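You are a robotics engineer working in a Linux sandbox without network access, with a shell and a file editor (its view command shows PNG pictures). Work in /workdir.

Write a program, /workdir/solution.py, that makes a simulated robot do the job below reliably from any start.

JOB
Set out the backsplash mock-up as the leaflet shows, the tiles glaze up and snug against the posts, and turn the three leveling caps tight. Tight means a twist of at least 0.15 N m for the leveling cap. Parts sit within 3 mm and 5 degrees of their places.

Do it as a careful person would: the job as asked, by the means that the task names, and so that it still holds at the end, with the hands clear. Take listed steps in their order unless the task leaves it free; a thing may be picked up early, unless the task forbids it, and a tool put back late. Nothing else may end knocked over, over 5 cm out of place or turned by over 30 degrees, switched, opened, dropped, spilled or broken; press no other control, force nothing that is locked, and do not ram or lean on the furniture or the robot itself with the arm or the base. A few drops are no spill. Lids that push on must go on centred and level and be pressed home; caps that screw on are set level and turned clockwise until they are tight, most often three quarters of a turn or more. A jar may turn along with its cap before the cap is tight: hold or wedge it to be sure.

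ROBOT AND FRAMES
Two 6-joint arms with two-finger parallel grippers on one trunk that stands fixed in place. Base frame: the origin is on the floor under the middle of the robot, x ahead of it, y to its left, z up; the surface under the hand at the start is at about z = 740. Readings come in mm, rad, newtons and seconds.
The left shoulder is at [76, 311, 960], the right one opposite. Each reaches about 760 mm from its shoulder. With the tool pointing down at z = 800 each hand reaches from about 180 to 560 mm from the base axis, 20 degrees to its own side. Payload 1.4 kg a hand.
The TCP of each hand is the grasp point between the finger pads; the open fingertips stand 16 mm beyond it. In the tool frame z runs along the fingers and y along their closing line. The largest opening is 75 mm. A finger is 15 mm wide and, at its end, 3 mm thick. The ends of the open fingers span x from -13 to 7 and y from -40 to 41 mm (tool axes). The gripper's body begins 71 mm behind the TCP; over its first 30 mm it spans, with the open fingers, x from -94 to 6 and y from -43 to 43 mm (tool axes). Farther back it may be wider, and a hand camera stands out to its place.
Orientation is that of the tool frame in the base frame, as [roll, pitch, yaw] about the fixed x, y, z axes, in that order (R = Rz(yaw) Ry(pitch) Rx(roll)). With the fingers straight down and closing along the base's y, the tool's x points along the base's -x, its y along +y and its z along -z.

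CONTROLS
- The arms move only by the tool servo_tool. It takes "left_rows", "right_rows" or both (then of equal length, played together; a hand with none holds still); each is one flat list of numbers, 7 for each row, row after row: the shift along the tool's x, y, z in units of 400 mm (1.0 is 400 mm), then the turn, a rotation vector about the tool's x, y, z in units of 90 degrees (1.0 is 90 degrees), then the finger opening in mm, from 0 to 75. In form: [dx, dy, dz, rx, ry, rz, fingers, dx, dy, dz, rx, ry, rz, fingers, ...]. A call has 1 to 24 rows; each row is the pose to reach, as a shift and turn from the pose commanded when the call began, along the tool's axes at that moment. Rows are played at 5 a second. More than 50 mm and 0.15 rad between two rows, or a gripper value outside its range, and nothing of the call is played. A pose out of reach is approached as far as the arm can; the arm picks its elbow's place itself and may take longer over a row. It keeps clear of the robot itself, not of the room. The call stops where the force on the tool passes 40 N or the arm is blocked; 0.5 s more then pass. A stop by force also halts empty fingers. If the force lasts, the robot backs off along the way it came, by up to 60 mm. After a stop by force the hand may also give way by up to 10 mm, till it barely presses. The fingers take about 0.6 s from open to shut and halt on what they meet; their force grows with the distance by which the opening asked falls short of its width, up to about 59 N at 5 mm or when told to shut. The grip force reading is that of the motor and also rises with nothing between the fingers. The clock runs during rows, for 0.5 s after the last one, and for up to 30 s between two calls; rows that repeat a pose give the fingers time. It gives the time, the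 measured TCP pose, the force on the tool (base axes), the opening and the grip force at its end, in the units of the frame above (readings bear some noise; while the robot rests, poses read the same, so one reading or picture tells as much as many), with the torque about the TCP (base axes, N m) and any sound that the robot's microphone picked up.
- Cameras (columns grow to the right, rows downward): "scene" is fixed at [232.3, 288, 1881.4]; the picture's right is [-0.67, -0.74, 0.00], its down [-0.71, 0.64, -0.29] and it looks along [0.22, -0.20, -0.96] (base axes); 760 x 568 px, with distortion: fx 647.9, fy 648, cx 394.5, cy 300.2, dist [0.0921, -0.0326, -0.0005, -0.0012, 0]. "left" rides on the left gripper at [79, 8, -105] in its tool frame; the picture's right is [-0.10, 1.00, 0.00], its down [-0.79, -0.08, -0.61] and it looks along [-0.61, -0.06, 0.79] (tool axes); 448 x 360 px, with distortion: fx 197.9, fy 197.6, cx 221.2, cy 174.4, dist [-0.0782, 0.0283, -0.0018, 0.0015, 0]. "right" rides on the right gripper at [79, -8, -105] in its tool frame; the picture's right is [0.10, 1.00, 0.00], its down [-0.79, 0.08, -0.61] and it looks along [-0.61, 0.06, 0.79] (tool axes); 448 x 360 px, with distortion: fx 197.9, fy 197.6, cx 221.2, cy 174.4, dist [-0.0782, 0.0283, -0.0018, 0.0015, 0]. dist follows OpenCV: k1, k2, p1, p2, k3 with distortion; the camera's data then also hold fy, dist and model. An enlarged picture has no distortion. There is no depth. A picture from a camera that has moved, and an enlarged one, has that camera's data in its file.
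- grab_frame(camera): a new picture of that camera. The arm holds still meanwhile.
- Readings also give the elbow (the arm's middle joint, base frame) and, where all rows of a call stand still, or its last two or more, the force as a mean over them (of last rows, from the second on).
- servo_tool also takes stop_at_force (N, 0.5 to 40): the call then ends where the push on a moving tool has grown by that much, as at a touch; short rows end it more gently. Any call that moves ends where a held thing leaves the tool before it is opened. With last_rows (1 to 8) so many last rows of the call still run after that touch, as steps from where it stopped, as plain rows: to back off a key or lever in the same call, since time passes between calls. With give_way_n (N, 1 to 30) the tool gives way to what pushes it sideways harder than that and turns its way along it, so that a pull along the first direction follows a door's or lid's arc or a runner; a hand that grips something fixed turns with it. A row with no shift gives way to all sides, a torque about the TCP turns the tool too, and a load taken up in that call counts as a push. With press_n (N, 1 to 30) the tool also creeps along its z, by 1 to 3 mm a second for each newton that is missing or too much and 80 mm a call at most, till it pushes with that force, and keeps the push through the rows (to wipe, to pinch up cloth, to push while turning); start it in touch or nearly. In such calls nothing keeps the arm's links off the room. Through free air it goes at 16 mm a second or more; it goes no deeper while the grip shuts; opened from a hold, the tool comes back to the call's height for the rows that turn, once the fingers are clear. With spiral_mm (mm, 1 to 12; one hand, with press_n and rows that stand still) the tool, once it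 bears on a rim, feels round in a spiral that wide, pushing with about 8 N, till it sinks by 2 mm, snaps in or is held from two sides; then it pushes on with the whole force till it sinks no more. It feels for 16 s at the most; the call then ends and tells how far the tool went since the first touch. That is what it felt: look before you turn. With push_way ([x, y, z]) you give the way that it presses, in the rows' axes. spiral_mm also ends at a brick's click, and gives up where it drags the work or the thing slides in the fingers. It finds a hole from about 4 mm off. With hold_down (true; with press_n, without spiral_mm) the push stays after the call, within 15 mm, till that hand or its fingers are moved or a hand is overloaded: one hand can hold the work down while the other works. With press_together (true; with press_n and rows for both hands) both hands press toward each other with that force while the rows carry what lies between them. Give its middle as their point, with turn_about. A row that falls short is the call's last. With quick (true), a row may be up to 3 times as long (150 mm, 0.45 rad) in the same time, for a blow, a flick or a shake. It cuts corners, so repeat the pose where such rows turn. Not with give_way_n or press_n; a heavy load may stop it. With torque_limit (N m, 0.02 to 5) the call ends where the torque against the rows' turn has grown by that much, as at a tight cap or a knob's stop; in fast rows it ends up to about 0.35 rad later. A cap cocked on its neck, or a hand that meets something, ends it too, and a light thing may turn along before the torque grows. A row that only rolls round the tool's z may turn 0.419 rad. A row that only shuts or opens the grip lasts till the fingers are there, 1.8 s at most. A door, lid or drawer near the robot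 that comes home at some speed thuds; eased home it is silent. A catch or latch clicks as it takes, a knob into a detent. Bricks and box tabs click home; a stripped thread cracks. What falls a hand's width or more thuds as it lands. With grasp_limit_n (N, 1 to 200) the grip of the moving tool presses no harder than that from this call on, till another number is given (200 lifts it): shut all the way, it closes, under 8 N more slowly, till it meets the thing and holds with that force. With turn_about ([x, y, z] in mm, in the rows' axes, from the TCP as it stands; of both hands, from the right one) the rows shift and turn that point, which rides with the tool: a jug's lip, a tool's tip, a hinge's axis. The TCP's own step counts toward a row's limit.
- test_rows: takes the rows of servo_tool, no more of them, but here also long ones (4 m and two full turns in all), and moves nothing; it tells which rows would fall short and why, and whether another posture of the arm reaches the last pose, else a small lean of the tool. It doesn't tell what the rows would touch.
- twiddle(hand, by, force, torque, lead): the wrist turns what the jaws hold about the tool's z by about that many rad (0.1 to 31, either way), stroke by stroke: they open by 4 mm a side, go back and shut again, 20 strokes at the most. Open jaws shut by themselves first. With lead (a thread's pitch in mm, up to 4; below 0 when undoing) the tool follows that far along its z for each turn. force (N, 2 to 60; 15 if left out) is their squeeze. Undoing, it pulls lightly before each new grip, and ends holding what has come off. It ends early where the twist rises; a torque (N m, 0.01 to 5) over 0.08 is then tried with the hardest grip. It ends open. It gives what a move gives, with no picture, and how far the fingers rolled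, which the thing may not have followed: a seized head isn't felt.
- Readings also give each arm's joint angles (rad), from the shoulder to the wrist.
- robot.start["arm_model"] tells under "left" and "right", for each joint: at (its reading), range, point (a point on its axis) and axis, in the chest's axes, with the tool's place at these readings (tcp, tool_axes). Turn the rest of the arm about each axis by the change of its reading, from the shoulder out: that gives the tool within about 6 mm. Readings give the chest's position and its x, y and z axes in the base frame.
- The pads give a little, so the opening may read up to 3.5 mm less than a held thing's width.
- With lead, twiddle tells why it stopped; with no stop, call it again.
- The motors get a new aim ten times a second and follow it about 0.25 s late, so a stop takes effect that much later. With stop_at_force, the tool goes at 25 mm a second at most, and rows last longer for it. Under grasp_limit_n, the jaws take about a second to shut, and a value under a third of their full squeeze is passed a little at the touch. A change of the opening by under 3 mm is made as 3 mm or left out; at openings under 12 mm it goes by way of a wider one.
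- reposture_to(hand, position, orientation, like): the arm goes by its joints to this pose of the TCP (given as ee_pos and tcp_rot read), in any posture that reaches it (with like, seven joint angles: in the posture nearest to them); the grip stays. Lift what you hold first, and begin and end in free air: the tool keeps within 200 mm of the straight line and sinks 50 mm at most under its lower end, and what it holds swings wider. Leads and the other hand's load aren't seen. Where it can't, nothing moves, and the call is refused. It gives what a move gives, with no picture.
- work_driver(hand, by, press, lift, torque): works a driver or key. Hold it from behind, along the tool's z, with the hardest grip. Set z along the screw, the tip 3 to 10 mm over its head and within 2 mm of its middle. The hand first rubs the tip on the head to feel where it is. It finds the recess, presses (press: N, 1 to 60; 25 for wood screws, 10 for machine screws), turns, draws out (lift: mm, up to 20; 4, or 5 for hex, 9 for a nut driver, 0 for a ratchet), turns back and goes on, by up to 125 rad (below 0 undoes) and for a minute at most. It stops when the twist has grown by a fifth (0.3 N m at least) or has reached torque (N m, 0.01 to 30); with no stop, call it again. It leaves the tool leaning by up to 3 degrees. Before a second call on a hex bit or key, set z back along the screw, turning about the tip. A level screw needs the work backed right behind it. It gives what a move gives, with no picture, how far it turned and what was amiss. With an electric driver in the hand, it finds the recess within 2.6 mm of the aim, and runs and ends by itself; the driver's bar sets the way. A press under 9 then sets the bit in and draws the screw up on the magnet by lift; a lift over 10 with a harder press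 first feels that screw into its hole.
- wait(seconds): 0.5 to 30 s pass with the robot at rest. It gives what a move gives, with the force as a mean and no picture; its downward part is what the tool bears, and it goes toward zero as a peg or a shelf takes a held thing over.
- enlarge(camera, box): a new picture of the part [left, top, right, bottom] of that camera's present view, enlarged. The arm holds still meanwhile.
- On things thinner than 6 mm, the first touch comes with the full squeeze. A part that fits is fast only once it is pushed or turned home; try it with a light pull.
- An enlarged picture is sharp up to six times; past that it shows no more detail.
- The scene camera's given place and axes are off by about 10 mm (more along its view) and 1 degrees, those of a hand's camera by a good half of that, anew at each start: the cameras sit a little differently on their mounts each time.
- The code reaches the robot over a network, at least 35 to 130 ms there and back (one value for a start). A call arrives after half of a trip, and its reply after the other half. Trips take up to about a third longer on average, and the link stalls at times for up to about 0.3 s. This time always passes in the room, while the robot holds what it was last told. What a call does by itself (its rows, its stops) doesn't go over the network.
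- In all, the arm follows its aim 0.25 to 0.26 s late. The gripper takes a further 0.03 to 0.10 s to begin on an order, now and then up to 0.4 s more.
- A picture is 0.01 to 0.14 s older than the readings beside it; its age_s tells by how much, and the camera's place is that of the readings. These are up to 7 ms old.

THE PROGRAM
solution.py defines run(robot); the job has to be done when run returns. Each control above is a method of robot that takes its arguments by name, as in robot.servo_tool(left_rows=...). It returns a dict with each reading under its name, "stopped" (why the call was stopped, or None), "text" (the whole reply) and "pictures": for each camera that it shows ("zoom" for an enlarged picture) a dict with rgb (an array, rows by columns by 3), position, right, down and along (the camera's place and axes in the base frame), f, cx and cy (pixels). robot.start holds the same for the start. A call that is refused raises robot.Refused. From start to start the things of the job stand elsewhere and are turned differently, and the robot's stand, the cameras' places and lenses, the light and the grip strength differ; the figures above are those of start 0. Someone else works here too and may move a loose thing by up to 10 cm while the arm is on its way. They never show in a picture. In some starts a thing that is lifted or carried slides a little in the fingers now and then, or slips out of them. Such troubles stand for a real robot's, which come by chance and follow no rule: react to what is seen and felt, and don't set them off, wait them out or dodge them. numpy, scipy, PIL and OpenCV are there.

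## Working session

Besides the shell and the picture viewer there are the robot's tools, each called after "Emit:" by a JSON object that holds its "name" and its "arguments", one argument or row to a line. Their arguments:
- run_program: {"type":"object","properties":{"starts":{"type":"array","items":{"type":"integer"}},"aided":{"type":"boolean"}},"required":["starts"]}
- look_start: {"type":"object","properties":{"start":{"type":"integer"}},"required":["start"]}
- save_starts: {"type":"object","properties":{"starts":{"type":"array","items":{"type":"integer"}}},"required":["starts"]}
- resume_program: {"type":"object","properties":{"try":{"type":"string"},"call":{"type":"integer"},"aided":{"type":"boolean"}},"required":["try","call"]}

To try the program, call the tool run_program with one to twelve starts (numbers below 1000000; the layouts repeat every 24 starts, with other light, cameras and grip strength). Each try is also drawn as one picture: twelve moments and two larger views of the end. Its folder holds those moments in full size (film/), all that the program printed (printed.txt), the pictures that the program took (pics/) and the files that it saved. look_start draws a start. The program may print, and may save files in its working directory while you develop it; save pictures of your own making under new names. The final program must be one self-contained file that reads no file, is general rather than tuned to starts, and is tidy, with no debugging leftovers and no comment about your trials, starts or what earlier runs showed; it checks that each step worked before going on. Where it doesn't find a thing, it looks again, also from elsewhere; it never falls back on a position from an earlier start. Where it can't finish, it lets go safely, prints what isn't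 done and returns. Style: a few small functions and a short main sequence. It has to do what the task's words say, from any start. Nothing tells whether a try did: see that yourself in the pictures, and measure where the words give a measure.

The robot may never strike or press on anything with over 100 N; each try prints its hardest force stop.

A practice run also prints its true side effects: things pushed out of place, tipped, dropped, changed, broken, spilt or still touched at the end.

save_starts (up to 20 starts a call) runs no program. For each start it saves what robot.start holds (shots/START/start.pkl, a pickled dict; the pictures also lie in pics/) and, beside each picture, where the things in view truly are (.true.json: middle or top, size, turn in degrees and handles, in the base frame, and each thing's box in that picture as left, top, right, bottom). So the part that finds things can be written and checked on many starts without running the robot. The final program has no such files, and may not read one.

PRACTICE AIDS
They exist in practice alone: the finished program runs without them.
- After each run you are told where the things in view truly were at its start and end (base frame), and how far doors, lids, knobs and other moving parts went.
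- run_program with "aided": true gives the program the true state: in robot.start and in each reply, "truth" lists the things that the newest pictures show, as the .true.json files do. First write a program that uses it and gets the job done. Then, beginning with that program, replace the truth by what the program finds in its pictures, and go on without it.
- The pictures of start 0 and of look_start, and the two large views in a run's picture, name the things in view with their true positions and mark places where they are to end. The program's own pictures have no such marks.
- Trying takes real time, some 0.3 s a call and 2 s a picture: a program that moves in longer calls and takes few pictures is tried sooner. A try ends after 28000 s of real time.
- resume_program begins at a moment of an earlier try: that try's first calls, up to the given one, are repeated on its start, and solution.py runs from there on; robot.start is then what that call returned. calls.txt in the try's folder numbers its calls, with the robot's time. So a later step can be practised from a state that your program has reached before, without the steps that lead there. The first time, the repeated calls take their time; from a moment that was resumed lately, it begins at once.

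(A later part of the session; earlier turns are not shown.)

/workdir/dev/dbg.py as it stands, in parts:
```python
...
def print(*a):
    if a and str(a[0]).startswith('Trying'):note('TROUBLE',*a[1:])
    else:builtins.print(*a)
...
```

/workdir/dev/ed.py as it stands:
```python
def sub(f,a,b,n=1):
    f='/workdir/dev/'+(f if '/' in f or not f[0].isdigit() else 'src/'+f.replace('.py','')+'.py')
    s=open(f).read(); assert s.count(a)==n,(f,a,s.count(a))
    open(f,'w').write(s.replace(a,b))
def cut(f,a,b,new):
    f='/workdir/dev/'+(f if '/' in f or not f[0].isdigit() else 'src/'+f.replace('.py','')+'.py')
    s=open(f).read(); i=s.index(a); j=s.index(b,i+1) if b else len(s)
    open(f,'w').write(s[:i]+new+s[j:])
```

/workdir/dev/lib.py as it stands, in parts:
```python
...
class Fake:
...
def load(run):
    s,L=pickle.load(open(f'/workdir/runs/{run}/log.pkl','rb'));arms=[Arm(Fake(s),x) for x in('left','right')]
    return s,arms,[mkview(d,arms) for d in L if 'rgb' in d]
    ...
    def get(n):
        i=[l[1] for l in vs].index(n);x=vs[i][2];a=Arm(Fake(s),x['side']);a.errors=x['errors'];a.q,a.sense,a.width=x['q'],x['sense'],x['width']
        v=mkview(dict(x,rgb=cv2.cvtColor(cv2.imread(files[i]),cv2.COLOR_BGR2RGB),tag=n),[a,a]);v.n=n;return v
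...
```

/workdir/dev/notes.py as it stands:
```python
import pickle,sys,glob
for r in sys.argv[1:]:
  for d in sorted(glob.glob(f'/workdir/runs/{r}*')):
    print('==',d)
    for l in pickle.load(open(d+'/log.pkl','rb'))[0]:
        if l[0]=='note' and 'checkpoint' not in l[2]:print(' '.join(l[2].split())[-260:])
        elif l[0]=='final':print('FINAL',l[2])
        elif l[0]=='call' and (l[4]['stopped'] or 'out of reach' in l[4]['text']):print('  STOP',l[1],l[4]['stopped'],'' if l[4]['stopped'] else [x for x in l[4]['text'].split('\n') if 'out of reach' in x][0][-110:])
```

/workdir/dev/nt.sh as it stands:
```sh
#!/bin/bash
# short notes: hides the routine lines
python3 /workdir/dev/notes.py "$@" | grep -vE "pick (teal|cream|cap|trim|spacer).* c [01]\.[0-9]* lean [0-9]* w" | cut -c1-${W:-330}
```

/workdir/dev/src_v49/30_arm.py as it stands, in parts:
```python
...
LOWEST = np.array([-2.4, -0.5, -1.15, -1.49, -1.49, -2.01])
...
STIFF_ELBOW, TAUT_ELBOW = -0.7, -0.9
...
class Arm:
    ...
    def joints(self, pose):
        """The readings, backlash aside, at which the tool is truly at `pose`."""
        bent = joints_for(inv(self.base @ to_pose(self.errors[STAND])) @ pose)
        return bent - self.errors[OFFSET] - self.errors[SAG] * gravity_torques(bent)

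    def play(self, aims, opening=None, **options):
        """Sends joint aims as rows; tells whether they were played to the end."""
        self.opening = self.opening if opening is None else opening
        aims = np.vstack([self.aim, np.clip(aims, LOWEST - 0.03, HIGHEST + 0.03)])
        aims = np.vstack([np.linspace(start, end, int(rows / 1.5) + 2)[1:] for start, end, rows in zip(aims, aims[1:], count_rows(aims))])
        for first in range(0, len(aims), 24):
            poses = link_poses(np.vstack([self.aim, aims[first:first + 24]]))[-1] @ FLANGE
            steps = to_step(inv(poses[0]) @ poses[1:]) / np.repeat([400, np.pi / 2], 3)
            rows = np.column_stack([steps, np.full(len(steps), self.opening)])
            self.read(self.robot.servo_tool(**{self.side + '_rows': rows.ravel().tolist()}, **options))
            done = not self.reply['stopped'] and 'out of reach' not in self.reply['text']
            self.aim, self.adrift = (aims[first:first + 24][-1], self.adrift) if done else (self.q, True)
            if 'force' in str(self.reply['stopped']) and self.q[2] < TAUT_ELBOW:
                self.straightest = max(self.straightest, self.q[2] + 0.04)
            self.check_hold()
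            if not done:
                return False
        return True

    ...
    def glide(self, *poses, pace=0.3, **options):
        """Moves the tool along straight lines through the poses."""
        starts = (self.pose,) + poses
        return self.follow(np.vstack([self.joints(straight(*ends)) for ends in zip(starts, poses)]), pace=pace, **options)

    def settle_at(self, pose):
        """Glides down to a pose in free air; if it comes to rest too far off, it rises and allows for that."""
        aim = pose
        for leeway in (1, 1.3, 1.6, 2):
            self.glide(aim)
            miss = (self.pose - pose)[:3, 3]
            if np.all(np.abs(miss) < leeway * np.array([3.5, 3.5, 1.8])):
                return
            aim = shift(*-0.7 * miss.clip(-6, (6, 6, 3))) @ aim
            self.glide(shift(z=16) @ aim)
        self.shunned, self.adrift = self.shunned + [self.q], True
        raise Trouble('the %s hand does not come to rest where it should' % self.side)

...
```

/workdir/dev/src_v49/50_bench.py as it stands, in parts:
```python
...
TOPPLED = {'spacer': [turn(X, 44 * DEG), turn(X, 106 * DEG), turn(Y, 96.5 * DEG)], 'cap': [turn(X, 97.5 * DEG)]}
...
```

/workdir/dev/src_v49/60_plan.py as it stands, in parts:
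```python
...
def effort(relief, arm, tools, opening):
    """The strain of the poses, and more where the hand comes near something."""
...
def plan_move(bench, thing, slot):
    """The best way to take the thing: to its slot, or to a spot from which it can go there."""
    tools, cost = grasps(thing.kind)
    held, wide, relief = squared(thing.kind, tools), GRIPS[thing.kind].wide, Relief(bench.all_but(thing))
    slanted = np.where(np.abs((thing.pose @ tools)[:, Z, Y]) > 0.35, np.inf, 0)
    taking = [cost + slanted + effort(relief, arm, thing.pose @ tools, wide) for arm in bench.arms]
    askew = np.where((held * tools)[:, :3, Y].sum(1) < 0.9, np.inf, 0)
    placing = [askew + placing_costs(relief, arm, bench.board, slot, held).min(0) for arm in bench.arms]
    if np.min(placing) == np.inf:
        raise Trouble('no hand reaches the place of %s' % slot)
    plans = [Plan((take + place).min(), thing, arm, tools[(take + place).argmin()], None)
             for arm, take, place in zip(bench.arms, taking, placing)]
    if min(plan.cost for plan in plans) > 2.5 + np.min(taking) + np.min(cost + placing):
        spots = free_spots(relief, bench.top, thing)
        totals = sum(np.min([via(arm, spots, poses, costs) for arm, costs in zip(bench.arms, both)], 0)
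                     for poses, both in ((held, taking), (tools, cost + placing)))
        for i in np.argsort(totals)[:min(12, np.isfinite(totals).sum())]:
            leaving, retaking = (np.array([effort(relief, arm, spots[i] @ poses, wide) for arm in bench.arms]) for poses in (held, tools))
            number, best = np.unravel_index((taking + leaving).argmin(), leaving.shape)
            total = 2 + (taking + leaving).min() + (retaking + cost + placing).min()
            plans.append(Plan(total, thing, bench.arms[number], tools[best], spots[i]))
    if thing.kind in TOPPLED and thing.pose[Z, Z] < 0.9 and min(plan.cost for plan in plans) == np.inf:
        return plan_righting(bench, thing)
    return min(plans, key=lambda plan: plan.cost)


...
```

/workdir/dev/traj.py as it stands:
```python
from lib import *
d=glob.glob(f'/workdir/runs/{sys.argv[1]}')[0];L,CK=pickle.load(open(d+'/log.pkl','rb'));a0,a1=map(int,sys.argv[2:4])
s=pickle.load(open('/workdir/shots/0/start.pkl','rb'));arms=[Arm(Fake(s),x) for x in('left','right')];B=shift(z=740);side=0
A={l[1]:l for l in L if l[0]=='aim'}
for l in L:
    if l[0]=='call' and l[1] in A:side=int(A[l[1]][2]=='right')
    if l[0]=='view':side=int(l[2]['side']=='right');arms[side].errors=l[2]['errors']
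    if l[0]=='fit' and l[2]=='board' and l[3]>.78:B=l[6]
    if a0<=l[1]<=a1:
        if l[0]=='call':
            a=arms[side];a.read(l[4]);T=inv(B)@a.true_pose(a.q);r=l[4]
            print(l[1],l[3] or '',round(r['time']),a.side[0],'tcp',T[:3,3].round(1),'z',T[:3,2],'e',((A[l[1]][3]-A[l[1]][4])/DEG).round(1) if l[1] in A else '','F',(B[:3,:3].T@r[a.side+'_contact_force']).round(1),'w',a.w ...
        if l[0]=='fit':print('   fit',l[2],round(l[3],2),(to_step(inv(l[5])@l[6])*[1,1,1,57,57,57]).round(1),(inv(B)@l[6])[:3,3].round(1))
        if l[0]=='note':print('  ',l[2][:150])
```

View /workdir/runs/050_start74/film.png

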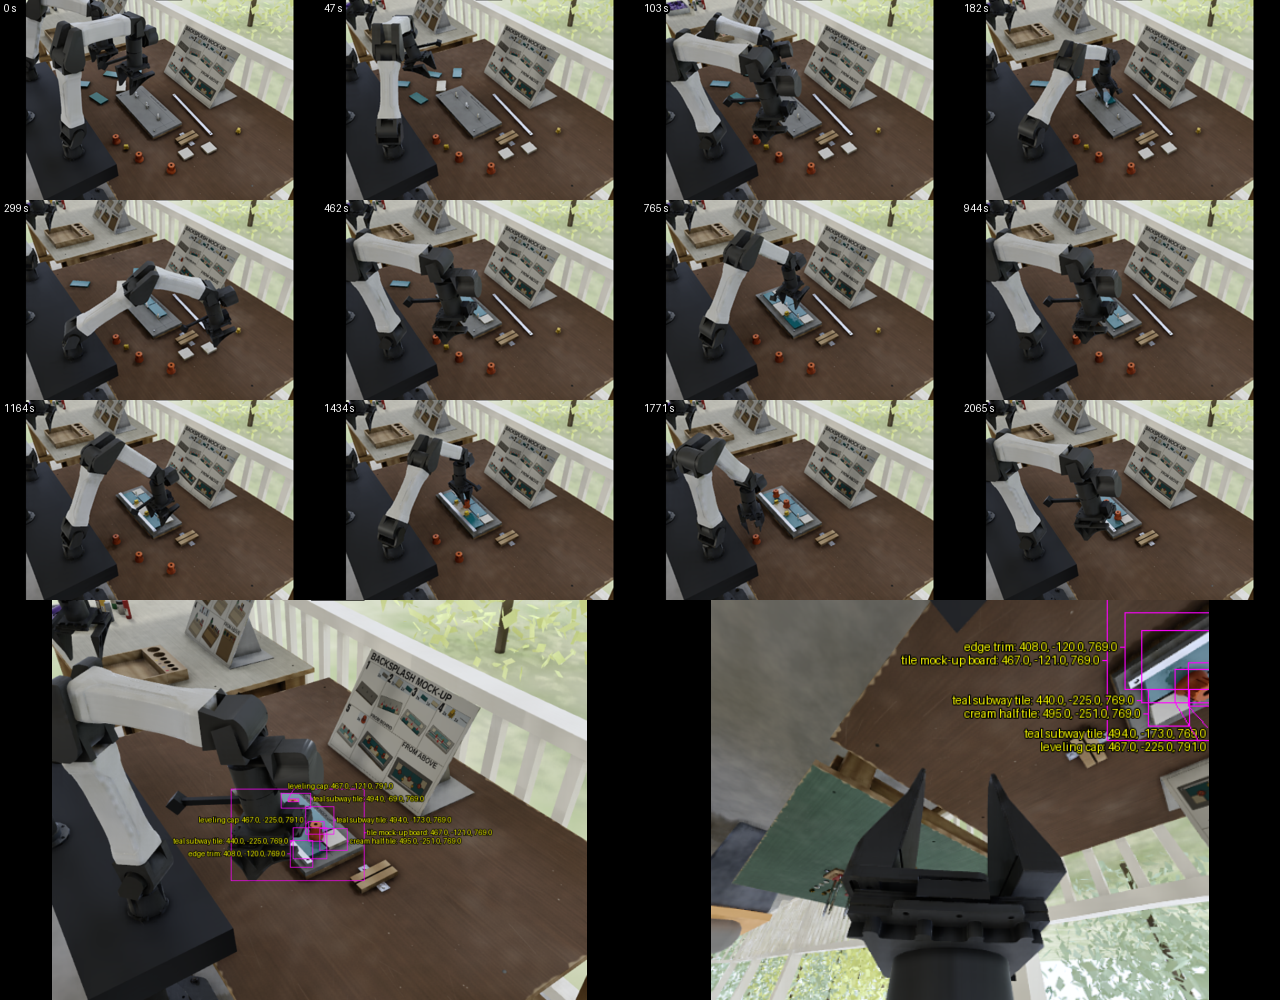

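```bash
cd /workdir/dev; python3 traj.py 050_start79 196 235 | grep -v "fit " | cut -c1-190; ./nt.sh 050_start79 | sed -n 1,32p | grep -v STOP | cut -c1-150
```

```text
196  386 r tcp [353.1 102.2  54.1] z [ 0.12  0.38 -0.92] e [-0.1 -0.4  0.5 -0.2  0.  -0. ] F [-1.2 -3.8 -0.6] w 74.6 q [-0.23  1.03 -0.63  0.69  0.01 -0.02] 
199  391 r tcp [336.5 104.9  53.4] z [ 0.11  0.35 -0.93] e [ 0.1 -0.1 -0.  -0.1 -0.2 -0.3] F [-1.6 -9.  -0.1] w 74.6 q [-0.14  1.   -0.56  0.68 -0.02 -0.8 ] 
202  397 r tcp [277.4 159.4  73.9] z [ 0.07  0.54 -0.84] e [ 0.1 -0.3 -0.5  0.1 -0.2  0.1] F [-1.9 -8.6 -0.9] w 74.6 q [-0.15  0.97 -0.52  0.46  0.06  0.8 ] 
   [203 t397] examine half tile True [ 724.6 -359. ] vs exp [ -92.  -108.4    0.4]
204  402 r tcp [271.  217.8  46.6] z [ 0.19  0.62 -0.76] e [ 0.1  0.9 -0.8  0.2 -0.1 -0.2] F [-0.9 -6.1 -1.8] w 68.7 q [-0.04  1.32 -1.07  0.55 -0.11  0.14] 
205 {'seconds': 1.2} 404 r tcp [270.4 218.1  46.5] z [ 0.19  0.62 -0.76] e  F [ -0.  -10.    0.8] w 68.7 q [-0.04  1.31 -1.06  0.55 -0.11  0.14] 
207  406 r tcp [269.5 201.2  -3.6] z [ 0.18  0.54 -0.82] e [0. 0. 0. 0. 0. 0.] F [ -0.6 -11.5   1.2] w 68.7 q [-0.04  1.41 -1.11  0.59 -0.11  0.13] stopped in row 5 (right hand): the force o
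208 {'seconds': 1.2} 408 r tcp [270.2 204.7  -3.2] z [ 0.18  0.55 -0.81] e  F [ 1.4 11.6 -3.1] w 68.7 q [-0.04  1.41 -1.09  0.56 -0.1   0.13] 
209  410 r tcp [270.8 212.4 -15.3] z [ 0.18  0.58 -0.79] e [0. 0. 0. 0. 0. 0.] F [ 0.1 10.3 -2.7] w 68.7 q [-0.04  1.45 -1.11  0.51 -0.11  0.13] stopped in row 6 (right hand): the force on t
210 {'seconds': 1.2} 412 r tcp [271.5 218.   -4. ] z [ 0.19  0.6  -0.78] e  F [ 1.5 12.1 -2. ] w 68.7 q [-0.04  1.44 -1.12  0.51 -0.11  0.13] 
211  413 r tcp [271.6 221.5   1.4] z [ 0.19  0.61 -0.77] e [0. 0. 0. 0. 0. 0.] F [ 0.9  7.4 -1.3] w 68.7 q [-0.04  1.42 -1.1   0.49 -0.11  0.13] stopped in row 4 (right hand): the force on t
212 {'seconds': 1.2} 415 r tcp [271.3 218.4  -4.3] z [ 0.19  0.6  -0.78] e  F [ 0.  10.2 -2.2] w 68.7 q [-0.04  1.44 -1.13  0.51 -0.11  0.13] 
213  416 r tcp [271.3 214.8 -17.4] z [ 0.19  0.59 -0.78] e [0. 0. 0. 0. 0. 0.] F [ 0.1  9.4 -1.4] w 68.7 q [-0.04  1.43 -1.05  0.45 -0.11  0.13] stopped in row 4 (right hand): the force on t
214 {'seconds': 1.2} 418 r tcp [272.1 219.7  -5.2] z [ 0.19  0.61 -0.77] e  F [ 1.8 12.4  0.6] w 68.7 q [-0.04  1.42 -1.08  0.47 -0.11  0.13] 
215  419 r tcp [271.7 222.1   6.8] z [ 0.19  0.62 -0.76] e [0. 0. 0. 0. 0. 0.] F [ -0.5 -16.2   4.2] w 68.7 q [-0.04  1.41 -1.09  0.49 -0.11  0.13] stopped in row 3 (right hand): the force o
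216 {'seconds': 1.2} 421 r tcp [271.4 215.2  -4.7] z [ 0.19  0.59 -0.78] e  F [ -1.6 -22.3   1.4] w 68.7 q [-0.04  1.42 -1.08  0.5  -0.11  0.13] 
217  422 r tcp [271.2 215.   -6.5] z [ 0.19  0.59 -0.78] e [0. 0. 0. 0. 0. 0.] F [ -0.6 -12.1   1.7] w 68.7 q [-0.04  1.42 -1.09  0.5  -0.11  0.13] stopped in row 3 (right hand): the force o
218 {'seconds': 1.2} 424 r tcp [271.3 217.4  -4.8] z [ 0.19  0.6  -0.78] e  F [ 0.5 11.1  0. ] w 68.7 q [-0.04  1.43 -1.09  0.49 -0.11  0.13] 
219  426 r tcp [271.8 225.9  -5.6] z [ 0.2   0.63 -0.75] e [0. 0. 0. 0. 0. 0.] F [0.6 7.7 0.7] w 68.7 q [-0.03  1.43 -1.08  0.43 -0.12  0.13] stopped in row 5 (right hand): the force on the 
220 {'seconds': 1.2} 427 r tcp [272.2 226.8  -4.7] z [ 0.2   0.63 -0.75] e  F [ 1.2 12.3 -1.8] w 68.7 q [-0.04  1.44 -1.11  0.45 -0.12  0.13] 
221  429 r tcp [272.4 224.2  -6.1] z [ 0.2   0.62 -0.75] e [0. 0. 0. 0. 0. 0.] F [ -3.2 -28.3   3.5] w 68.7 q [-0.03  1.42 -1.07  0.43 -0.12  0.13] stopped in row 3 (right hand): the force o
222 {'seconds': 1.2} 430 r tcp [272.3 224.5  -5.6] z [ 0.2   0.63 -0.75] e  F [ -1.3 -22.9   1.7] w 68.7 q [-0.03  1.42 -1.06  0.43 -0.12  0.13] 
223  432 r tcp [272.6 217.4 -20.1] z [ 0.2   0.6  -0.78] e [0. 0. 0. 0. 0. 0.] F [-0.3  4.   0.4] w 68.7 q [-0.04  1.45 -1.09  0.46 -0.12  0.13] stopped in row 3 (right hand): the force on t
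224  433 r tcp [269.7 226.9  -0.8] z [ 0.19  0.64 -0.74] e [-0.1  1.4 -2.1  2.4 -0.3 -0. ] F [ 0.6 -1.1 -0.8] w 68.7 q [-0.03  1.4  -1.03  0.4  -0.11  0.13] 
225  434 r tcp [272.1 241.2  21.8] z [ 0.2   0.69 -0.7 ] e [-0.   2.3 -0.9  1.5 -0.1  0. ] F [ 0.5 -9.2  0.7] w 68.7 q [-0.03  1.38 -1.05  0.37 -0.11  0.13] 
226  436 r tcp [271.5 235.4   6.3] z [ 0.19  0.67 -0.72] e [ 0.   1.4 -1.7  1.9 -0.3 -0. ] F [ 1.  14.  -3.1] w 68.7 q [-0.04  1.4  -1.04  0.37 -0.11  0.13] 
227  437 r tcp [271.3 237.8   8.8] z [ 0.19  0.68 -0.71] e [-0.   1.8 -2.4  2.4 -0.2 -0. ] F [ 0.8  9.1 -1.4] w 68.7 q [-0.03  1.39 -1.03  0.35 -0.11  0.12] 
228  438 r tcp [271.8 237.2   7.8] z [ 0.19  0.68 -0.71] e [-0.   2.3 -3.7  2.6  0.   0.1] F [-0.9 -9.5  0.2] w 68.7 q [-0.03  1.38 -1.    0.33 -0.11  0.12] 
229  439 r tcp [272.9 244.5  20.4] z [ 0.2   0.71 -0.68] e [-0.   2.7 -2.7  2.2 -0.   0.1] F [ -1.5 -13.2   1.9] w 68.7 q [-0.03  1.38 -1.02  0.32 -0.11  0.12] 
230  441 r tcp [272.4 242.4  16.5] z [ 0.19  0.7  -0.69] e [ 0.   2.2 -2.1  1.7 -0.1 -0.2] F [-0.9 -7.3  0.5] w 68.7 q [-0.03  1.39 -1.03  0.34 -0.11  0.12] 
231  442 r tcp [272.5 240.9  18.5] z [ 0.19  0.69 -0.69] e [ 0.   2.8 -2.7  2.  -0.   0. ] F [ -0.1 -11.3  -0.1] w 68.7 q [-0.03  1.38 -1.02  0.34 -0.11  0.12] 
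232  443 r tcp [272.9 242.5  21.9] z [ 0.19  0.7  -0.69] e [ 0.   2.4 -1.2  1.1 -0.1  0.1] F [ 0.9 -0.6 -0.2] w 68.7 q [-0.04  1.38 -1.05  0.36 -0.11  0.12] 
233  444 r tcp [272.7 240.1  10.1] z [ 0.19  0.69 -0.7 ] e [ 0.1  1.8 -2.5  2.3 -0.2  0.1] F [ 0.9 13.9 -2.9] w 0.0 q [-0.04  1.39 -1.02  0.34 -0.1   0.12] 
   [233 t444] TROUBLE the half tile is not in the fingers
234 {'seconds': 1} 446 r tcp [272.7 239.2   8.4] z [ 0.19  0.69 -0.7 ] e  F [ 0.3  7.3 -1.2] w 0.0 q [-0.04  1.4  -1.03  0.34 -0.11  0.12] 
235 {'hand': 'right', 'position': [743.0000000000001, -336.8, 784.8], 'orientation': [3.11, 0.867, 2.9249999999999994], 'like': [-0.035, 1.391, 0.0, 0.552, 0.335, 1.677, 0.117]} 447 r tcp [2
== /workdir/runs/050_start79
[73 t136] boletetetetecrhahatrspspcacacabl
[91 t175] held [0.77, 0.75] [-0. -0. 0. -0. 0. 0.]
[105 t200] inspect teal tile [-52. 27.] [-1. 1.3 0. 0.6] true-me None
[116 t224] drag teal tile l to [498.5 -37.8] got [491.4 -37.7]
[119 t228] inspect teal tile [-52. 27.] [-0.9 0.7 0. -0. ] true-me None
[144 t283] inspect teal tile [52. 27.] [-0.1 -0.2 0.2 -0.1] true-me None
[155 t304] pick half tile r c 1.08 lean 35 w 48.80 exp 50 [0.3 0. 0.4 0. 0.2 0. ]
[174 t337] inspect half tile [-130. 27.] [-0.3 1.1 -0. -0. ] true-me None
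[183 t354] drag half tile r to [496.5 36.3] got [491.3 32.6]
[186 t355] inspect half tile [-130. 27.] [-0. -0.2 0.2 0.1] true-me None
[195 t381] drag half tile r to [ 614.9 -441.9] got [ 608.2 -440.5]
[203 t397] examine half tile True [ 724.6 -359. ] vs exp [ -92. -108.4 0.4]
[233 t444] TROUBLE the half tile is not in the fingers
[238 t452] examine half tile True [ 725.3 -358.7] vs exp [ 9. 5.5 -0.6]
[249 t479] drag half tile r to [ 710.9 -416.9] got [ 704.7 -428.2]
[251 t484] examine half tile True [ 710.4 -425.6] vs exp [-5. -3.9 -0.6]
[266 t512] pick half tile r c 3.11 lean 40 w 49.00 exp 50 [-1.5 0. -0.5 0. 0.5 0. ]
[283 t545] inspect half tile [130. 27.] [ 0.1 -0.4 0.2 -0.2] true-me None
[311 t601] inspect cream tile [ 0. -27.] [ 0.2 -21.9 -0.2 -0.4] true-me None
[318 t613] push [0 1] [('r', 69)]
[321 t617] inspect cream tile [ 0. -27.] [ 0.7 -0.2 -0.1 -0.4] true-me None
[335 t649] pick teal tile l c 3.02 lean 25 w 49.00 [1.7 0. 4.2 0. 0.9 0. ]
```

```bash
cd /workdir/dev; cat > t57.py <<'EOF'
import pickle,glob,sys,numpy as np
rows=[]
for d in sorted(sum([glob.glob(f'/workdir/runs/{r}_start*') for r in sys.argv[1:]],[])):
    L,_=pickle.load(open(d+'/log.pkl','rb'));q=[];st=0
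    for l in L:
        if l[0]=='view':q=[];st=0
        if l[0]=='aim':q.append(l[4][2])
        if l[0]=='call' and 'force' in str(l[4].get('stopped')):st+=1
        if l[0]=='note' and any(k in l[2] for k in('] pick','] drag','TROUBLE')) and q and np.median(q[:6])<-.8:
            rows.append((round(float(np.median(q[:6])),2),len(q),st,d[-11:],l[2][:70]))
for r in sorted(rows):print(*r)
EOF
python3 t57.py 046 047 050
```

```text
-1.1 19 9 050_start79 [233 t444] TROUBLE the half tile is not in the fingers
-1.05 4 0 047_start68 [373 t714] pick teal tile l c 4.53 lean 50  w 49.30  [2.  0.  1.9 0.  
-1.03 7 0 050_start71 [339 t661] TROUBLE the teal tile is not in the fingers
-0.95 6 0 050_start79 [335 t649] pick teal tile l c 3.02 lean 25  w 49.00  [1.7 0.  4.2 0.  
-0.94 6 0 047_start63 [321 t598] pick teal tile l c 5.80 lean 35 stage w 49.10  [-1.1  0.  -
-0.94 9 0 047_start64 [339 t628] TROUBLE the left hand does not come to rest where it should
-0.93 4 0 046_start55 [279 t562] pick teal tile l c 2.62 lean 25  w 49.00  [-0.1  0.  -1.1  
-0.92 6 0 050_start71 [356 t695] pick teal tile l c 5.93 lean 50 stage w 49.00  [-2.3  0.  -
-0.9 4 0 047_start64 [351 t648] pick teal tile l c 4.78 lean 45  w 48.80  [-2.   0.  -1.7  
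-0.9 5 0 046_start57 [715 t1397] pick trim l c 3.40 lean 28  w 13.20  [-1.5  0.  -0.8  0.  
-0.89 4 0 047_start64 [685 t1251] pick trim r c 4.28 lean 37  w 13.20  [-0.5  0.  -0.7  0.  
-0.89 4 0 047_start65 [544 t954] pick trim r c 3.10 lean 28  w 13.00  [-0.5  0.   0.9  0.  -
-0.89 7 0 050_start79 [266 t512] pick half tile r c 3.11 lean 40  w 49.00 exp 50 [-1.5  0.  
-0.89 11 0 046_start51 [213 t409] drag half tile r to [ 567.6 -573.9] got [ 558.3 -577.4]
-0.88 4 0 046_start57 [301 t607] pick teal tile l c 2.35 lean 50  w 49.00  [1.4 0.  0.4 0.  
-0.88 4 0 047_start62 [436 t808] pick spacer r c 1.69 lean 40  w 10.90  [ 1.7  0.   0.1  0. 
-0.88 8 0 047_start75 [206 t399] drag half tile r to [ 566.7 -574.7] got [ 559.2 -577.6]
-0.87 4 0 046_start52 [529 t1001] pick trim r c 3.23 lean 23  w 13.20  [-0.4  0.   0.4 -0.  
-0.87 4 0 050_start76 [515 t950] pick trim r c 3.06 lean 23  w 13.20  [-0.  -0.   1.4  0.   
-0.87 4 0 050_start81 [753 t1418] pick trim r c 2.36 lean 28  w 13.30  [-0.3  0.  -0.6 -0.  
-0.87 6 0 050_start79 [411 t792] pick teal tile l c 2.60 lean 45  w 49.00  [-0.2  0.  -1.2  
-0.86 4 0 046_start48 [337 t640] pick teal tile l c 2.04 lean 45  w 49.10  [-0.7  0.   0.3  
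-0.86 4 0 046_start57 [399 t789] pick teal tile l c 2.43 lean 45  w 49.20  [ 0.   0.  -0.8  
-0.86 4 0 047_start61 [372 t702] pick teal tile r c 1.96 lean 25  w 49.20  [-0.5  0.  -1.1  
-0.86 5 0 050_start72 [343 t664] pick teal tile l c 2.03 lean 45  w 49.00  [-1.1  0.  -0.5  
-0.86 6 0 046_start55 [435 t855] pick spacer r c 2.42 lean 40  w 16.80  [ 1.3  0.  -0.7  0. 
-0.86 9 0 047_start64 [466 t861] TROUBLE the right hand does not come to rest where it shoul
-0.86 12 0 050_start74 [429 t807] pick spacer r c 5.44 lean 50  w 19.50  [ 5.   0.   1.6  0. 
-0.85 4 0 047_start70 [222 t433] pick cream tile l c 2.20 lean 50  w 49.10  [-2.1  0.  -0.4 
-0.85 6 0 050_start71 [604 t1114] pick trim l c 3.24 lean 46  w 13.00  [ 1.2  0.  -0.   0.  
-0.84 4 0 050_start81 [318 t618] pick teal tile l c 2.34 lean 50  w 49.00  [-0.1  0.  -0.5  
-0.84 8 0 047_start68 [109 t199] TROUBLE the left hand does not come to rest where it should
-0.83 4 0 050_start79 [493 t967] pick spacer r c 2.42 lean 40  w 17.00  [ 0.1  0.  -2.2  0. 
-0.83 7 0 047_start75 [170 t326] pick half tile r c 3.29 lean 20  w 46.80 exp 48 [-2.9  0.  
-0.8 4 0 050_start83 [647 t1166] pick trim l c 2.29 lean 28  w 13.20  [-0.   0.   0.8 -0.  
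```

```bash
cd /workdir/dev; cat > t58.py <<'EOF'
import pickle,glob,sys,numpy as np,collections,re
c=collections.Counter();mins=[]
for d in sorted(sum([glob.glob(f'/workdir/runs/{r}_start*') for r in sys.argv[1:]],[])):
    L,_=pickle.load(open(d+'/log.pkl','rb'));m=[]
    for l in L:
        if l[0]=='call':
            t=l[4].get('text','')
            if 'out of reach' in t:c['oor',d[-11:]]+=1
            if l[4].get('stopped'):c[re.sub(r'\d+|left hand|right hand','',str(l[4]['stopped']))[:70]]+=1
        if l[0]=='aim':m.append((l[4][2],l[1]))
    mins.append((round(min(m)[0],2),min(m)[1],d[-11:]))
for k,v in c.items():print(k,v)
print(sorted(mins)[:14])
EOF
python3 t58.py 046 047 050; grep -n "straightest" src/*; python3 traj.py 050_start71 326 341 | grep -v "fit " | cut -c1-170
```

```text
stopped in row  (): the torque grew by the amount asked; the commanded 103
stopped in row  (): the held thing left the tool; the commanded pose i 27
stopped in row  (): the force on the tool passed its limit at  N (the  10
[(np.float64(-1.13), 367, '047_start68'), (np.float64(-1.11), 207, '050_start79'), (np.float64(-1.08), 705, '046_start57'), (np.float64(-1.06), 270, '046_start55'), (np.float64(-1.06), 335, '050_start71'), (np.float64(-1.04), 308, '047_start63'), (np.float64(-1.04), 506, '050_start76'), (np.float64(-1.03), 141, '047_start61'), (np.float64(-1.01), 535, '047_start65'), (np.float64(-1.0), 520, '046_start52'), (np.float64(-0.98), 427, '047_start62'), (np.float64(-0.97), 336, '047_start64'), (np.float64(-0.93), 744, '050_start81'), (np.float64(-0.92), 157, '047_start75')]
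src/30_arm.py:105:        self.opening, self.straightest, self.adrift, self.shunned = 75.0, LOWEST[2], True, []
src/30_arm.py:155:                self.straightest = max(self.straightest, self.q[2] + 0.04)
src/60_plan.py:76:    fine = (room > 0.05) & (elbow > arm.straightest) & (slack(arm.joints(shift(z=HOVER) @ tools)) > 0.02)
326  640 l tcp [-241.8  226.9   41.8] z [-0.17  0.69 -0.7 ] e [ 0.  -0.4  1.1 -0.4  0.1 -0.1] F [1.6 4.6 0.6] w 68.7 q [-0.26  1.31 -1.02  0.55  0.43 -0.37] 
327 {'seconds': 1.2} 641 l tcp [-241.9  226.8   41.6] z [-0.17  0.69 -0.7 ] e  F [1.  3.8 0.6] w 68.7 q [-0.26  1.31 -1.01  0.54  0.43 -0.37] 
329  644 l tcp [-241.5  226.5    9.1] z [-0.18  0.68 -0.71] e [-0.  -0.7  1.1 -0.7  0.1  0. ] F [-3.1 -7.8  1. ] w 68.7 q [-0.26  1.37 -1.01  0.49  0.43 -0.38] 
330 {'seconds': 1.2} 646 l tcp [-241.7  226.7    9.5] z [-0.18  0.68 -0.71] e  F [-0.8 -0.6 -0.2] w 68.7 q [-0.26  1.37 -1.01  0.49  0.43 -0.38] 
331  648 l tcp [-243.   224.8   -7.7] z [-0.18  0.68 -0.71] e [-0.1 -0.2  0.  -0.4  0.2 -0. ] F [ 1.6  4.6 -1.6] w 68.7 q [-0.26  1.39 -0.98  0.45  0.43 -0.38] 
332 {'seconds': 1.2} 650 l tcp [-242.   224.6   -7.9] z [-0.18  0.68 -0.71] e  F [ 0.6  1.2 -0.4] w 68.7 q [-0.26  1.39 -0.98  0.45  0.43 -0.38] 
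333  652 l tcp [-241.   227.9   13.4] z [-0.18  0.69 -0.71] e [ 0.  -0.  -0.1  0.1  0.  -0. ] F [ 0.1  0.4 -0.5] w 68.7 q [-0.26  1.37 -1.03  0.5   0.43 -0.37] 
334 {'seconds': 1.2} 654 l tcp [-240.9  227.9   13.3] z [-0.18  0.68 -0.71] e  F [-0.9 -0.2  0.7] w 68.7 q [-0.26  1.37 -1.04  0.51  0.43 -0.37] 
335  656 l tcp [-241.6  228.7   -2.9] z [-0.18  0.68 -0.71] e [-0.  -1.1  2.2 -1.4 -0.2  0.1] F [-4.1 -8.5  1. ] w 68.7 q [-0.26  1.41 -1.06  0.49  0.44 -0.38] 
336 {'seconds': 1.2} 657 l tcp [-241.5  228.9   -2.5] z [-0.18  0.68 -0.71] e  F [-2.5 -5.7 -0. ] w 68.7 q [-0.26  1.41 -1.05  0.49  0.44 -0.38] 
337  658 l tcp [-240.3  224.9   -6.4] z [-0.18  0.67 -0.72] e [ 0.1 -0.4 -0.6  0.1  0.2 -0.1] F [-4.5 -7.9  0.7] w 68.7 q [-0.26  1.41 -1.03  0.49  0.43 -0.37] 
338  660 l tcp [-240.2  229.    -0.5] z [-0.17  0.69 -0.71] e [-0.  -0.3  0.2 -0.1  0.3  0.1] F [ 3.   5.9 -0.5] w 68.7 q [-0.26  1.41 -1.05  0.49  0.43 -0.38] 
339  661 l tcp [-240.3  230.7    1. ] z [-0.17  0.69 -0.7 ] e [-0.  -0.3  0.3  0.2  0.2  0.1] F [ 2.9  7.6 -0.4] w 0.0 q [-0.26  1.41 -1.05  0.48  0.43 -0.38] 
   [339 t661] TROUBLE the teal tile is not in the fingers
340  666 l tcp [-255.6  225.8   39.1] z [ 0.16  0.72 -0.67] e [ 0.1 -0.1 -0.4  0.1 -0.1  0.1] F [-1.2 -5.2 -0.6] w 75.1 q [-0.17  1.12 -0.58  0.17  0.05  0.05] 
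341 {'seconds': 1.2} 668 l tcp [-255.5  226.6   40.3] z [ 0.16  0.72 -0.67] e  F [-0.2 -4.6 -0.8] w 75.1 q [-0.17  1.12 -0.59  0.18  0.05  0.05] 
```

```bash
cd /workdir/dev; cat > e24.py <<'EOF'
from ed import *
sub('30_arm',"self.opening, self.straightest, self.adrift, self.shunned = 75.0, LOWEST[2], True, []","self.opening, self.adrift, self.shunned = 75.0, True, []")
sub('30_arm',"""            if 'force' in str(self.reply['stopped']) and self.q[2] < TAUT_ELBOW:
                self.straightest = max(self.straightest, self.q[2] + 0.04)
""","")
sub('30_arm',"""            self.glide(aim)
            miss =""","""            if not self.glide(aim):
                break
            miss =""")
sub('60_plan',"fine = (room > 0.05) & (elbow > arm.straightest) & (slack","fine = (room > 0.05) & (slack")
sub('60_plan','''    """The best way to take the thing: to its slot, or to a spot from which it can go there."""''',
'''    """The best way to take the thing: to its slot, or to a spot from which it can go there.

    What can be dragged nearer is not taken at full stretch.
    """''')
sub('60_plan','''    taking = [cost + slanted + effort(relief, arm, thing.pose @ tools, wide) for arm in bench.arms]
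''','''    taking = np.array([cost + slanted + effort(relief, arm, thing.pose @ tools, wide) for arm in bench.arms])
    if thing.kind not in TOPPLED:
        taking[np.array([arm.joints(thing.pose @ tools)[:, 2] < TAUT_ELBOW for arm in bench.arms])] = np.inf
''')
EOF
python3 e24.py; grep -n straightest src/*; ./nt.sh 050_start72 | sed -n '/^\[52[0-9]/,/^\[66/p' | cut -c1-160 | head -30; python3 traj.py 050_start72 530 570 | grep -v "fit " | cut -c1-150; ./nt.sh 050_start78 | sed -n '/^\[7[0-9][0-9]/,/^\[8[2-9]/p' | cut -c1-160 | head -30
```

```text
530  1029 l tcp [ -2.5 -61.8  39. ] z [ 0.07 -0.01 -1.  ] e [-0.1 -0.6 -0.  -0.  -0.  -0.1] F [ 1.7  3.4 -1.7] w 13.3 q [-0.69  0.89 -0.33  1.   -0.06
532  1030 l tcp [ -5.2 -64.2  29.7] z [ 0.08 -0.01 -1.  ] e [ 0.  -0.4 -0.1 -0.2 -0.1 -0.1] F [-0.   0.2 -2.2] w 13.3 q [-0.68  0.88 -0.27  0.94 -0.07
533  1032 l tcp [ -3.  -62.4  46.1] z [ 0.08 -0.01 -1.  ] e [ 0.  -0.8  0.2 -0.2  0.1 -0. ] F [-1.3 -2.7 -1.7] w 13.3 q [-0.68  0.87 -0.32  1.01 -0.08
534  1034 l tcp [ -3.7 -63.8  30. ] z [ 0.08 -0.02 -1.  ] e [ 0.1 -0.8  0.1 -0.5  0.1  0. ] F [-3.4 -4.4 -1.2] w 13.3 q [-0.69  0.89 -0.3   0.96 -0.07
535  1036 l tcp [ -2.7 -61.   47.9] z [ 0.08 -0.01 -1.  ] e [ 0.  -0.7  0.1 -0.1  0.1 -0.2] F [ 2.7  3.3 -1.2] w 13.3 q [-0.68  0.87 -0.33  1.01 -0.07
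536  1038 l tcp [ -3.8 -63.   30.4] z [ 0.08 -0.02 -1.  ] e [-0.  -0.8 -0.  -0.3  0.1  0.1] F [-3.5 -5.7 -2.1] w 13.3 q [-0.68  0.9  -0.3   0.97 -0.07
538  1040 l tcp [ -2.7 -63.6  29.2] z [ 0.09 -0.01 -1.  ] e [ 0.1  0.8  0.6 -1.1  0.  -0.1] F [-2.3 -5.   4. ] w 13.3 q [-0.68  0.88 -0.27  0.93 -0.08
539  1044 l tcp [ -2.3 -63.1  29.4] z [ 0.09  0.   -1.  ] e [ 0.1  0.9  0.5 -0.8 -0.1  0.1] F [0.1 0.2 1.5] w 13.3 q [-0.68  0.88 -0.27  0.93 -0.07  1
540  1048 l tcp [ -3.  -62.5  29.3] z [ 0.09  0.   -1.  ] e [ 0.2  0.9  0.5 -0.6  0.  -0. ] F [ 0.9 -1.3  3. ] w 13.3 q [-0.68  0.88 -0.26  0.92 -0.08
541  1051 l tcp [ -0.6 -61.8  29.6] z [ 0.09  0.01 -1.  ] e [-0.   0.9  0.5 -0.6 -0.3  0.2] F [2.5 3.5 1.5] w 13.3 q [-0.69  0.88 -0.28  0.93 -0.07  0
542  1055 l tcp [ -3.2 -61.6  29.2] z [ 0.09  0.01 -1.  ] e [ 0.3  0.9  0.5 -0.3 -0.1 -0.1] F [-1.7 -4.3  2.1] w 13.3 q [-0.68  0.87 -0.25  0.91 -0.08
543  1059 l tcp [ -1.  -62.3  29. ] z [ 0.08  0.   -1.  ] e [-0.1  0.9  0.4 -0.9 -0.5 -0.3] F [-0.5 -1.8  3.4] w 13.3 q [-0.69  0.89 -0.28  0.93 -0.07
544  1064 l tcp [ -5.7 -60.9  27. ] z [ 0.1   0.01 -1.  ] e [0.1 0.7 0.3 0.2 0.  0.2] F [-2.9 -5.1  1.9] w 13.3 q [-0.67  0.87 -0.24  0.9  -0.08  1.01
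545  1068 l tcp [ -1.7 -62.   27. ] z [ 0.07  0.01 -1.  ] e [-0.1  0.8  0.  -0.5 -1.3  0. ] F [-1.3 -0.6  1.2] w 13.3 q [-0.69  0.89 -0.28  0.93 -0.05
546  1072 l tcp [ -5.5 -60.6  27.5] z [ 0.1   0.01 -0.99] e [0.3 0.7 0.5 0.3 0.2 0.2] F [1.  0.3 2.7] w 13.3 q [-0.67  0.87 -0.24  0.89 -0.08  1.01] 
547  1076 l tcp [ -1.7 -62.3  27.1] z [ 0.06 -0.   -1.  ] e [-0.3  0.5  0.5 -1.3 -1.2 -0.1] F [0.4 1.9 1.7] w 13.3 q [-0.69  0.9  -0.3   0.95 -0.06  0
548  1080 l tcp [ -6.6 -61.1  27.4] z [ 0.11  0.01 -0.99] e [0.3 0.8 0.4 0.4 0.5 0.2] F [ 0.5 -0.8  1.5] w 13.3 q [-0.67  0.86 -0.23  0.89 -0.09  1.01
549  1085 l tcp [ -1.4 -62.6  27.1] z [ 0.06 -0.   -1.  ] e [-0.3  0.5  0.4 -1.5 -1.5 -0.1] F [-1.   0.2  2.1] w 13.3 q [-0.69  0.91 -0.3   0.95 -0.05
550  1087 l tcp [ -3.2 -61.8  35.7] z [ 0.05 -0.01 -1.  ] e [-0.2 -0.9  0.2  0.2 -0.1 -0.1] F [ 1.8  4.  -1.1] w 13.3 q [-0.69  0.9  -0.33  0.99 -0.05
552  1089 l tcp [ -4.4 -60.3  29.9] z [ 0.09 -0.   -1.  ] e [ 0.1 -0.4  0.2 -0.2 -0.2  0. ] F [ 1.3  2.  -0.8] w 13.3 q [-0.68  0.89 -0.28  0.94 -0.08
553  1091 l tcp [ -4.1 -60.5  43.8] z [ 0.08 -0.01 -1.  ] e [-0.  -0.9  0.3 -0.2 -0.  -0. ] F [ 0.7  1.2 -1.1] w 13.3 q [-0.68  0.87 -0.32  0.99 -0.08
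554  1093 l tcp [ -4.7 -61.6  30.1] z [ 0.09 -0.01 -1.  ] e [-0.1 -0.6  0.1 -0.5  0.1 -0. ] F [-2.8 -5.4 -1.5] w 13.3 q [-0.68  0.89 -0.29  0.95 -0.08
556  1096 l tcp [ -4.  -61.7  28.7] z [ 0.09 -0.01 -1.  ] e [ 0.1  0.8  0.7 -1.5 -0.1  0. ] F [-0.9 -1.   3.3] w 13.3 q [-0.68  0.89 -0.28  0.94 -0.08
557  1100 l tcp [ -3.3 -62.1  27.7] z [ 0.09 -0.   -1.  ] e [ 0.2  0.9  0.3 -1.  -0.1 -0.3] F [-6.8 -7.8  2.3] w 13.3 q [-0.68  0.89 -0.27  0.93 -0.08
558  1103 l tcp [ -4.9 -60.7  27.3] z [ 0.09 -0.   -1.  ] e [ 0.   0.6  0.7 -1.  -0.1  0.2] F [-2.1 -4.1  2.8] w 13.3 q [-0.68  0.89 -0.27  0.93 -0.08
559  1107 l tcp [ -3.  -61.   27.2] z [ 0.09 -0.   -1.  ] e [-0.1  0.8  0.4 -1.  -0.3  0. ] F [-1.5 -3.8  1.8] w 13.3 q [-0.68  0.89 -0.28  0.93 -0.08
560  1111 l tcp [ -5.1 -60.1  27.2] z [ 0.1  0.  -1. ] e [ 0.1  0.6  0.7 -0.6  0.2  0.4] F [ 1.4 -0.6  2.1] w 13.3 q [-0.67  0.88 -0.26  0.92 -0.08  1
561  1115 l tcp [ -2.5 -61.1  27.1] z [ 0.08 -0.01 -1.  ] e [-0.2  0.6  0.6 -1.4 -0.5  0.1] F [-5.3 -6.5  1.7] w 13.3 q [-0.68  0.9  -0.29  0.94 -0.07
562  1119 l tcp [ -6.2 -60.2  27.1] z [ 0.1   0.   -0.99] e [ 0.2  0.8  0.3 -0.2  0.1  0.3] F [-3.4 -3.6  1.8] w 13.3 q [-0.67  0.88 -0.25  0.91 -0.08
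563  1123 l tcp [ -2.1 -61.   27.4] z [ 0.08 -0.   -1.  ] e [-0.2  0.7  0.5 -1.4 -0.8  0. ] F [1.7 2.4 1.3] w 13.3 q [-0.69  0.9  -0.3   0.95 -0.07  1
564  1128 l tcp [ -6.3 -60.5  27.5] z [ 0.11  0.   -0.99] e [ 0.2  0.8  0.6 -0.4  0.5  0.2] F [1.1 1.7 2.4] w 13.3 q [-0.67  0.87 -0.25  0.91 -0.09  1
565  1132 l tcp [ -2.  -61.5  26.9] z [ 0.07 -0.   -1.  ] e [-0.3  0.7  0.2 -1.4 -1.  -0.1] F [-1.6 -2.3  2.2] w 13.3 q [-0.69  0.9  -0.3   0.95 -0.06
566  1136 l tcp [ -6.6 -61.   27.3] z [ 0.11  0.   -0.99] e [ 0.4  0.8  0.4 -0.2  0.6  0.2] F [-0.1 -2.3  1.8] w 13.3 q [-0.67  0.87 -0.24  0.9  -0.09
567  1140 l tcp [ -1.6 -61.7  27.2] z [ 0.06 -0.01 -1.  ] e [-0.3  0.7  0.3 -1.8 -1.3 -0.3] F [-0.8  1.1  3.6] w 13.3 q [-0.69  0.91 -0.31  0.96 -0.06
568  1143 l tcp [ -3.6 -61.4  36.5] z [ 0.06 -0.01 -1.  ] e [-0.2 -0.7  0.   0.2 -0.1 -0.1] F [ 3.   5.  -0.9] w 13.3 q [-0.69  0.9  -0.33  1.   -0.06
   [569 t1143] TROUBLE the trim does not find its pins
570  1146 l tcp [   2.  -159.    18.3] z [ 0.08 -0.02 -1.  ] e [-0.3 -0.4  0.1 -0.3  0.3  0.1] F [ 1.3  3.6 -2.4] w 13.3 q [-0.84  0.65  0.2   0.7  -0
[708 t1293] drag trim l to [651.6 75.7] got [650.4 82.1]
[712 t1301] end True [-0.3 -0.4 -0.2 0. -0. -0.4] true-me None
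[712 t1301] examine trim True [652.5 75.9] vs exp [-6.2 -1.9 0.3]
[723 t1326] drag trim l to [651.4 115.9] got [652.7 127.2]
[727 t1334] end True [ 0. 0.1 -0.3 0. 0. -0.3] true-me None
[737 t1358] drag trim l to [576.7 142.3] got [570.9 139.8]
[741 t1366] end True [ 1.1 -0.6 -0.3 0.1 0. -0.3] true-me None
[741 t1366] examine trim True [577. 137.4] vs exp [ -2.6 -6.1 -11.1]
  STOP 747 stopped in row 7 (left hand): the held thing left the tool; the commanded pose is now the measured one 
[747 t1378] TROUBLE the trim is not in the fingers
[753 t1389] end True [-1. -0.5 -0.6 0.2 0. -0.5] true-me None
[776 t1429] hole_miss -165.00 [-3.4 1.7 6. ] tilt None
[780 t1439] hole_miss 165.00 [-5.2 3. 5.1] tilt None
[784 t1449] hole_miss -165.00 [-3.6 2.2 5.8] tilt None
[788 t1459] hole_miss 165.00 [-5.3 2.6 5.6] tilt None
[792 t1469] hole_miss -165.00 [-3.4 1.9 5.8] tilt None
[796 t1479] hole_miss 165.00 [-5.2 2.7 5.7] tilt None
[802 t1493] end True [ 3.8 -2.1 2.7 -0.1 -0.5 0.2] true-me None
[825 t1532] hole_miss -165.00 [-0.2 1. 0. ] tilt None
```

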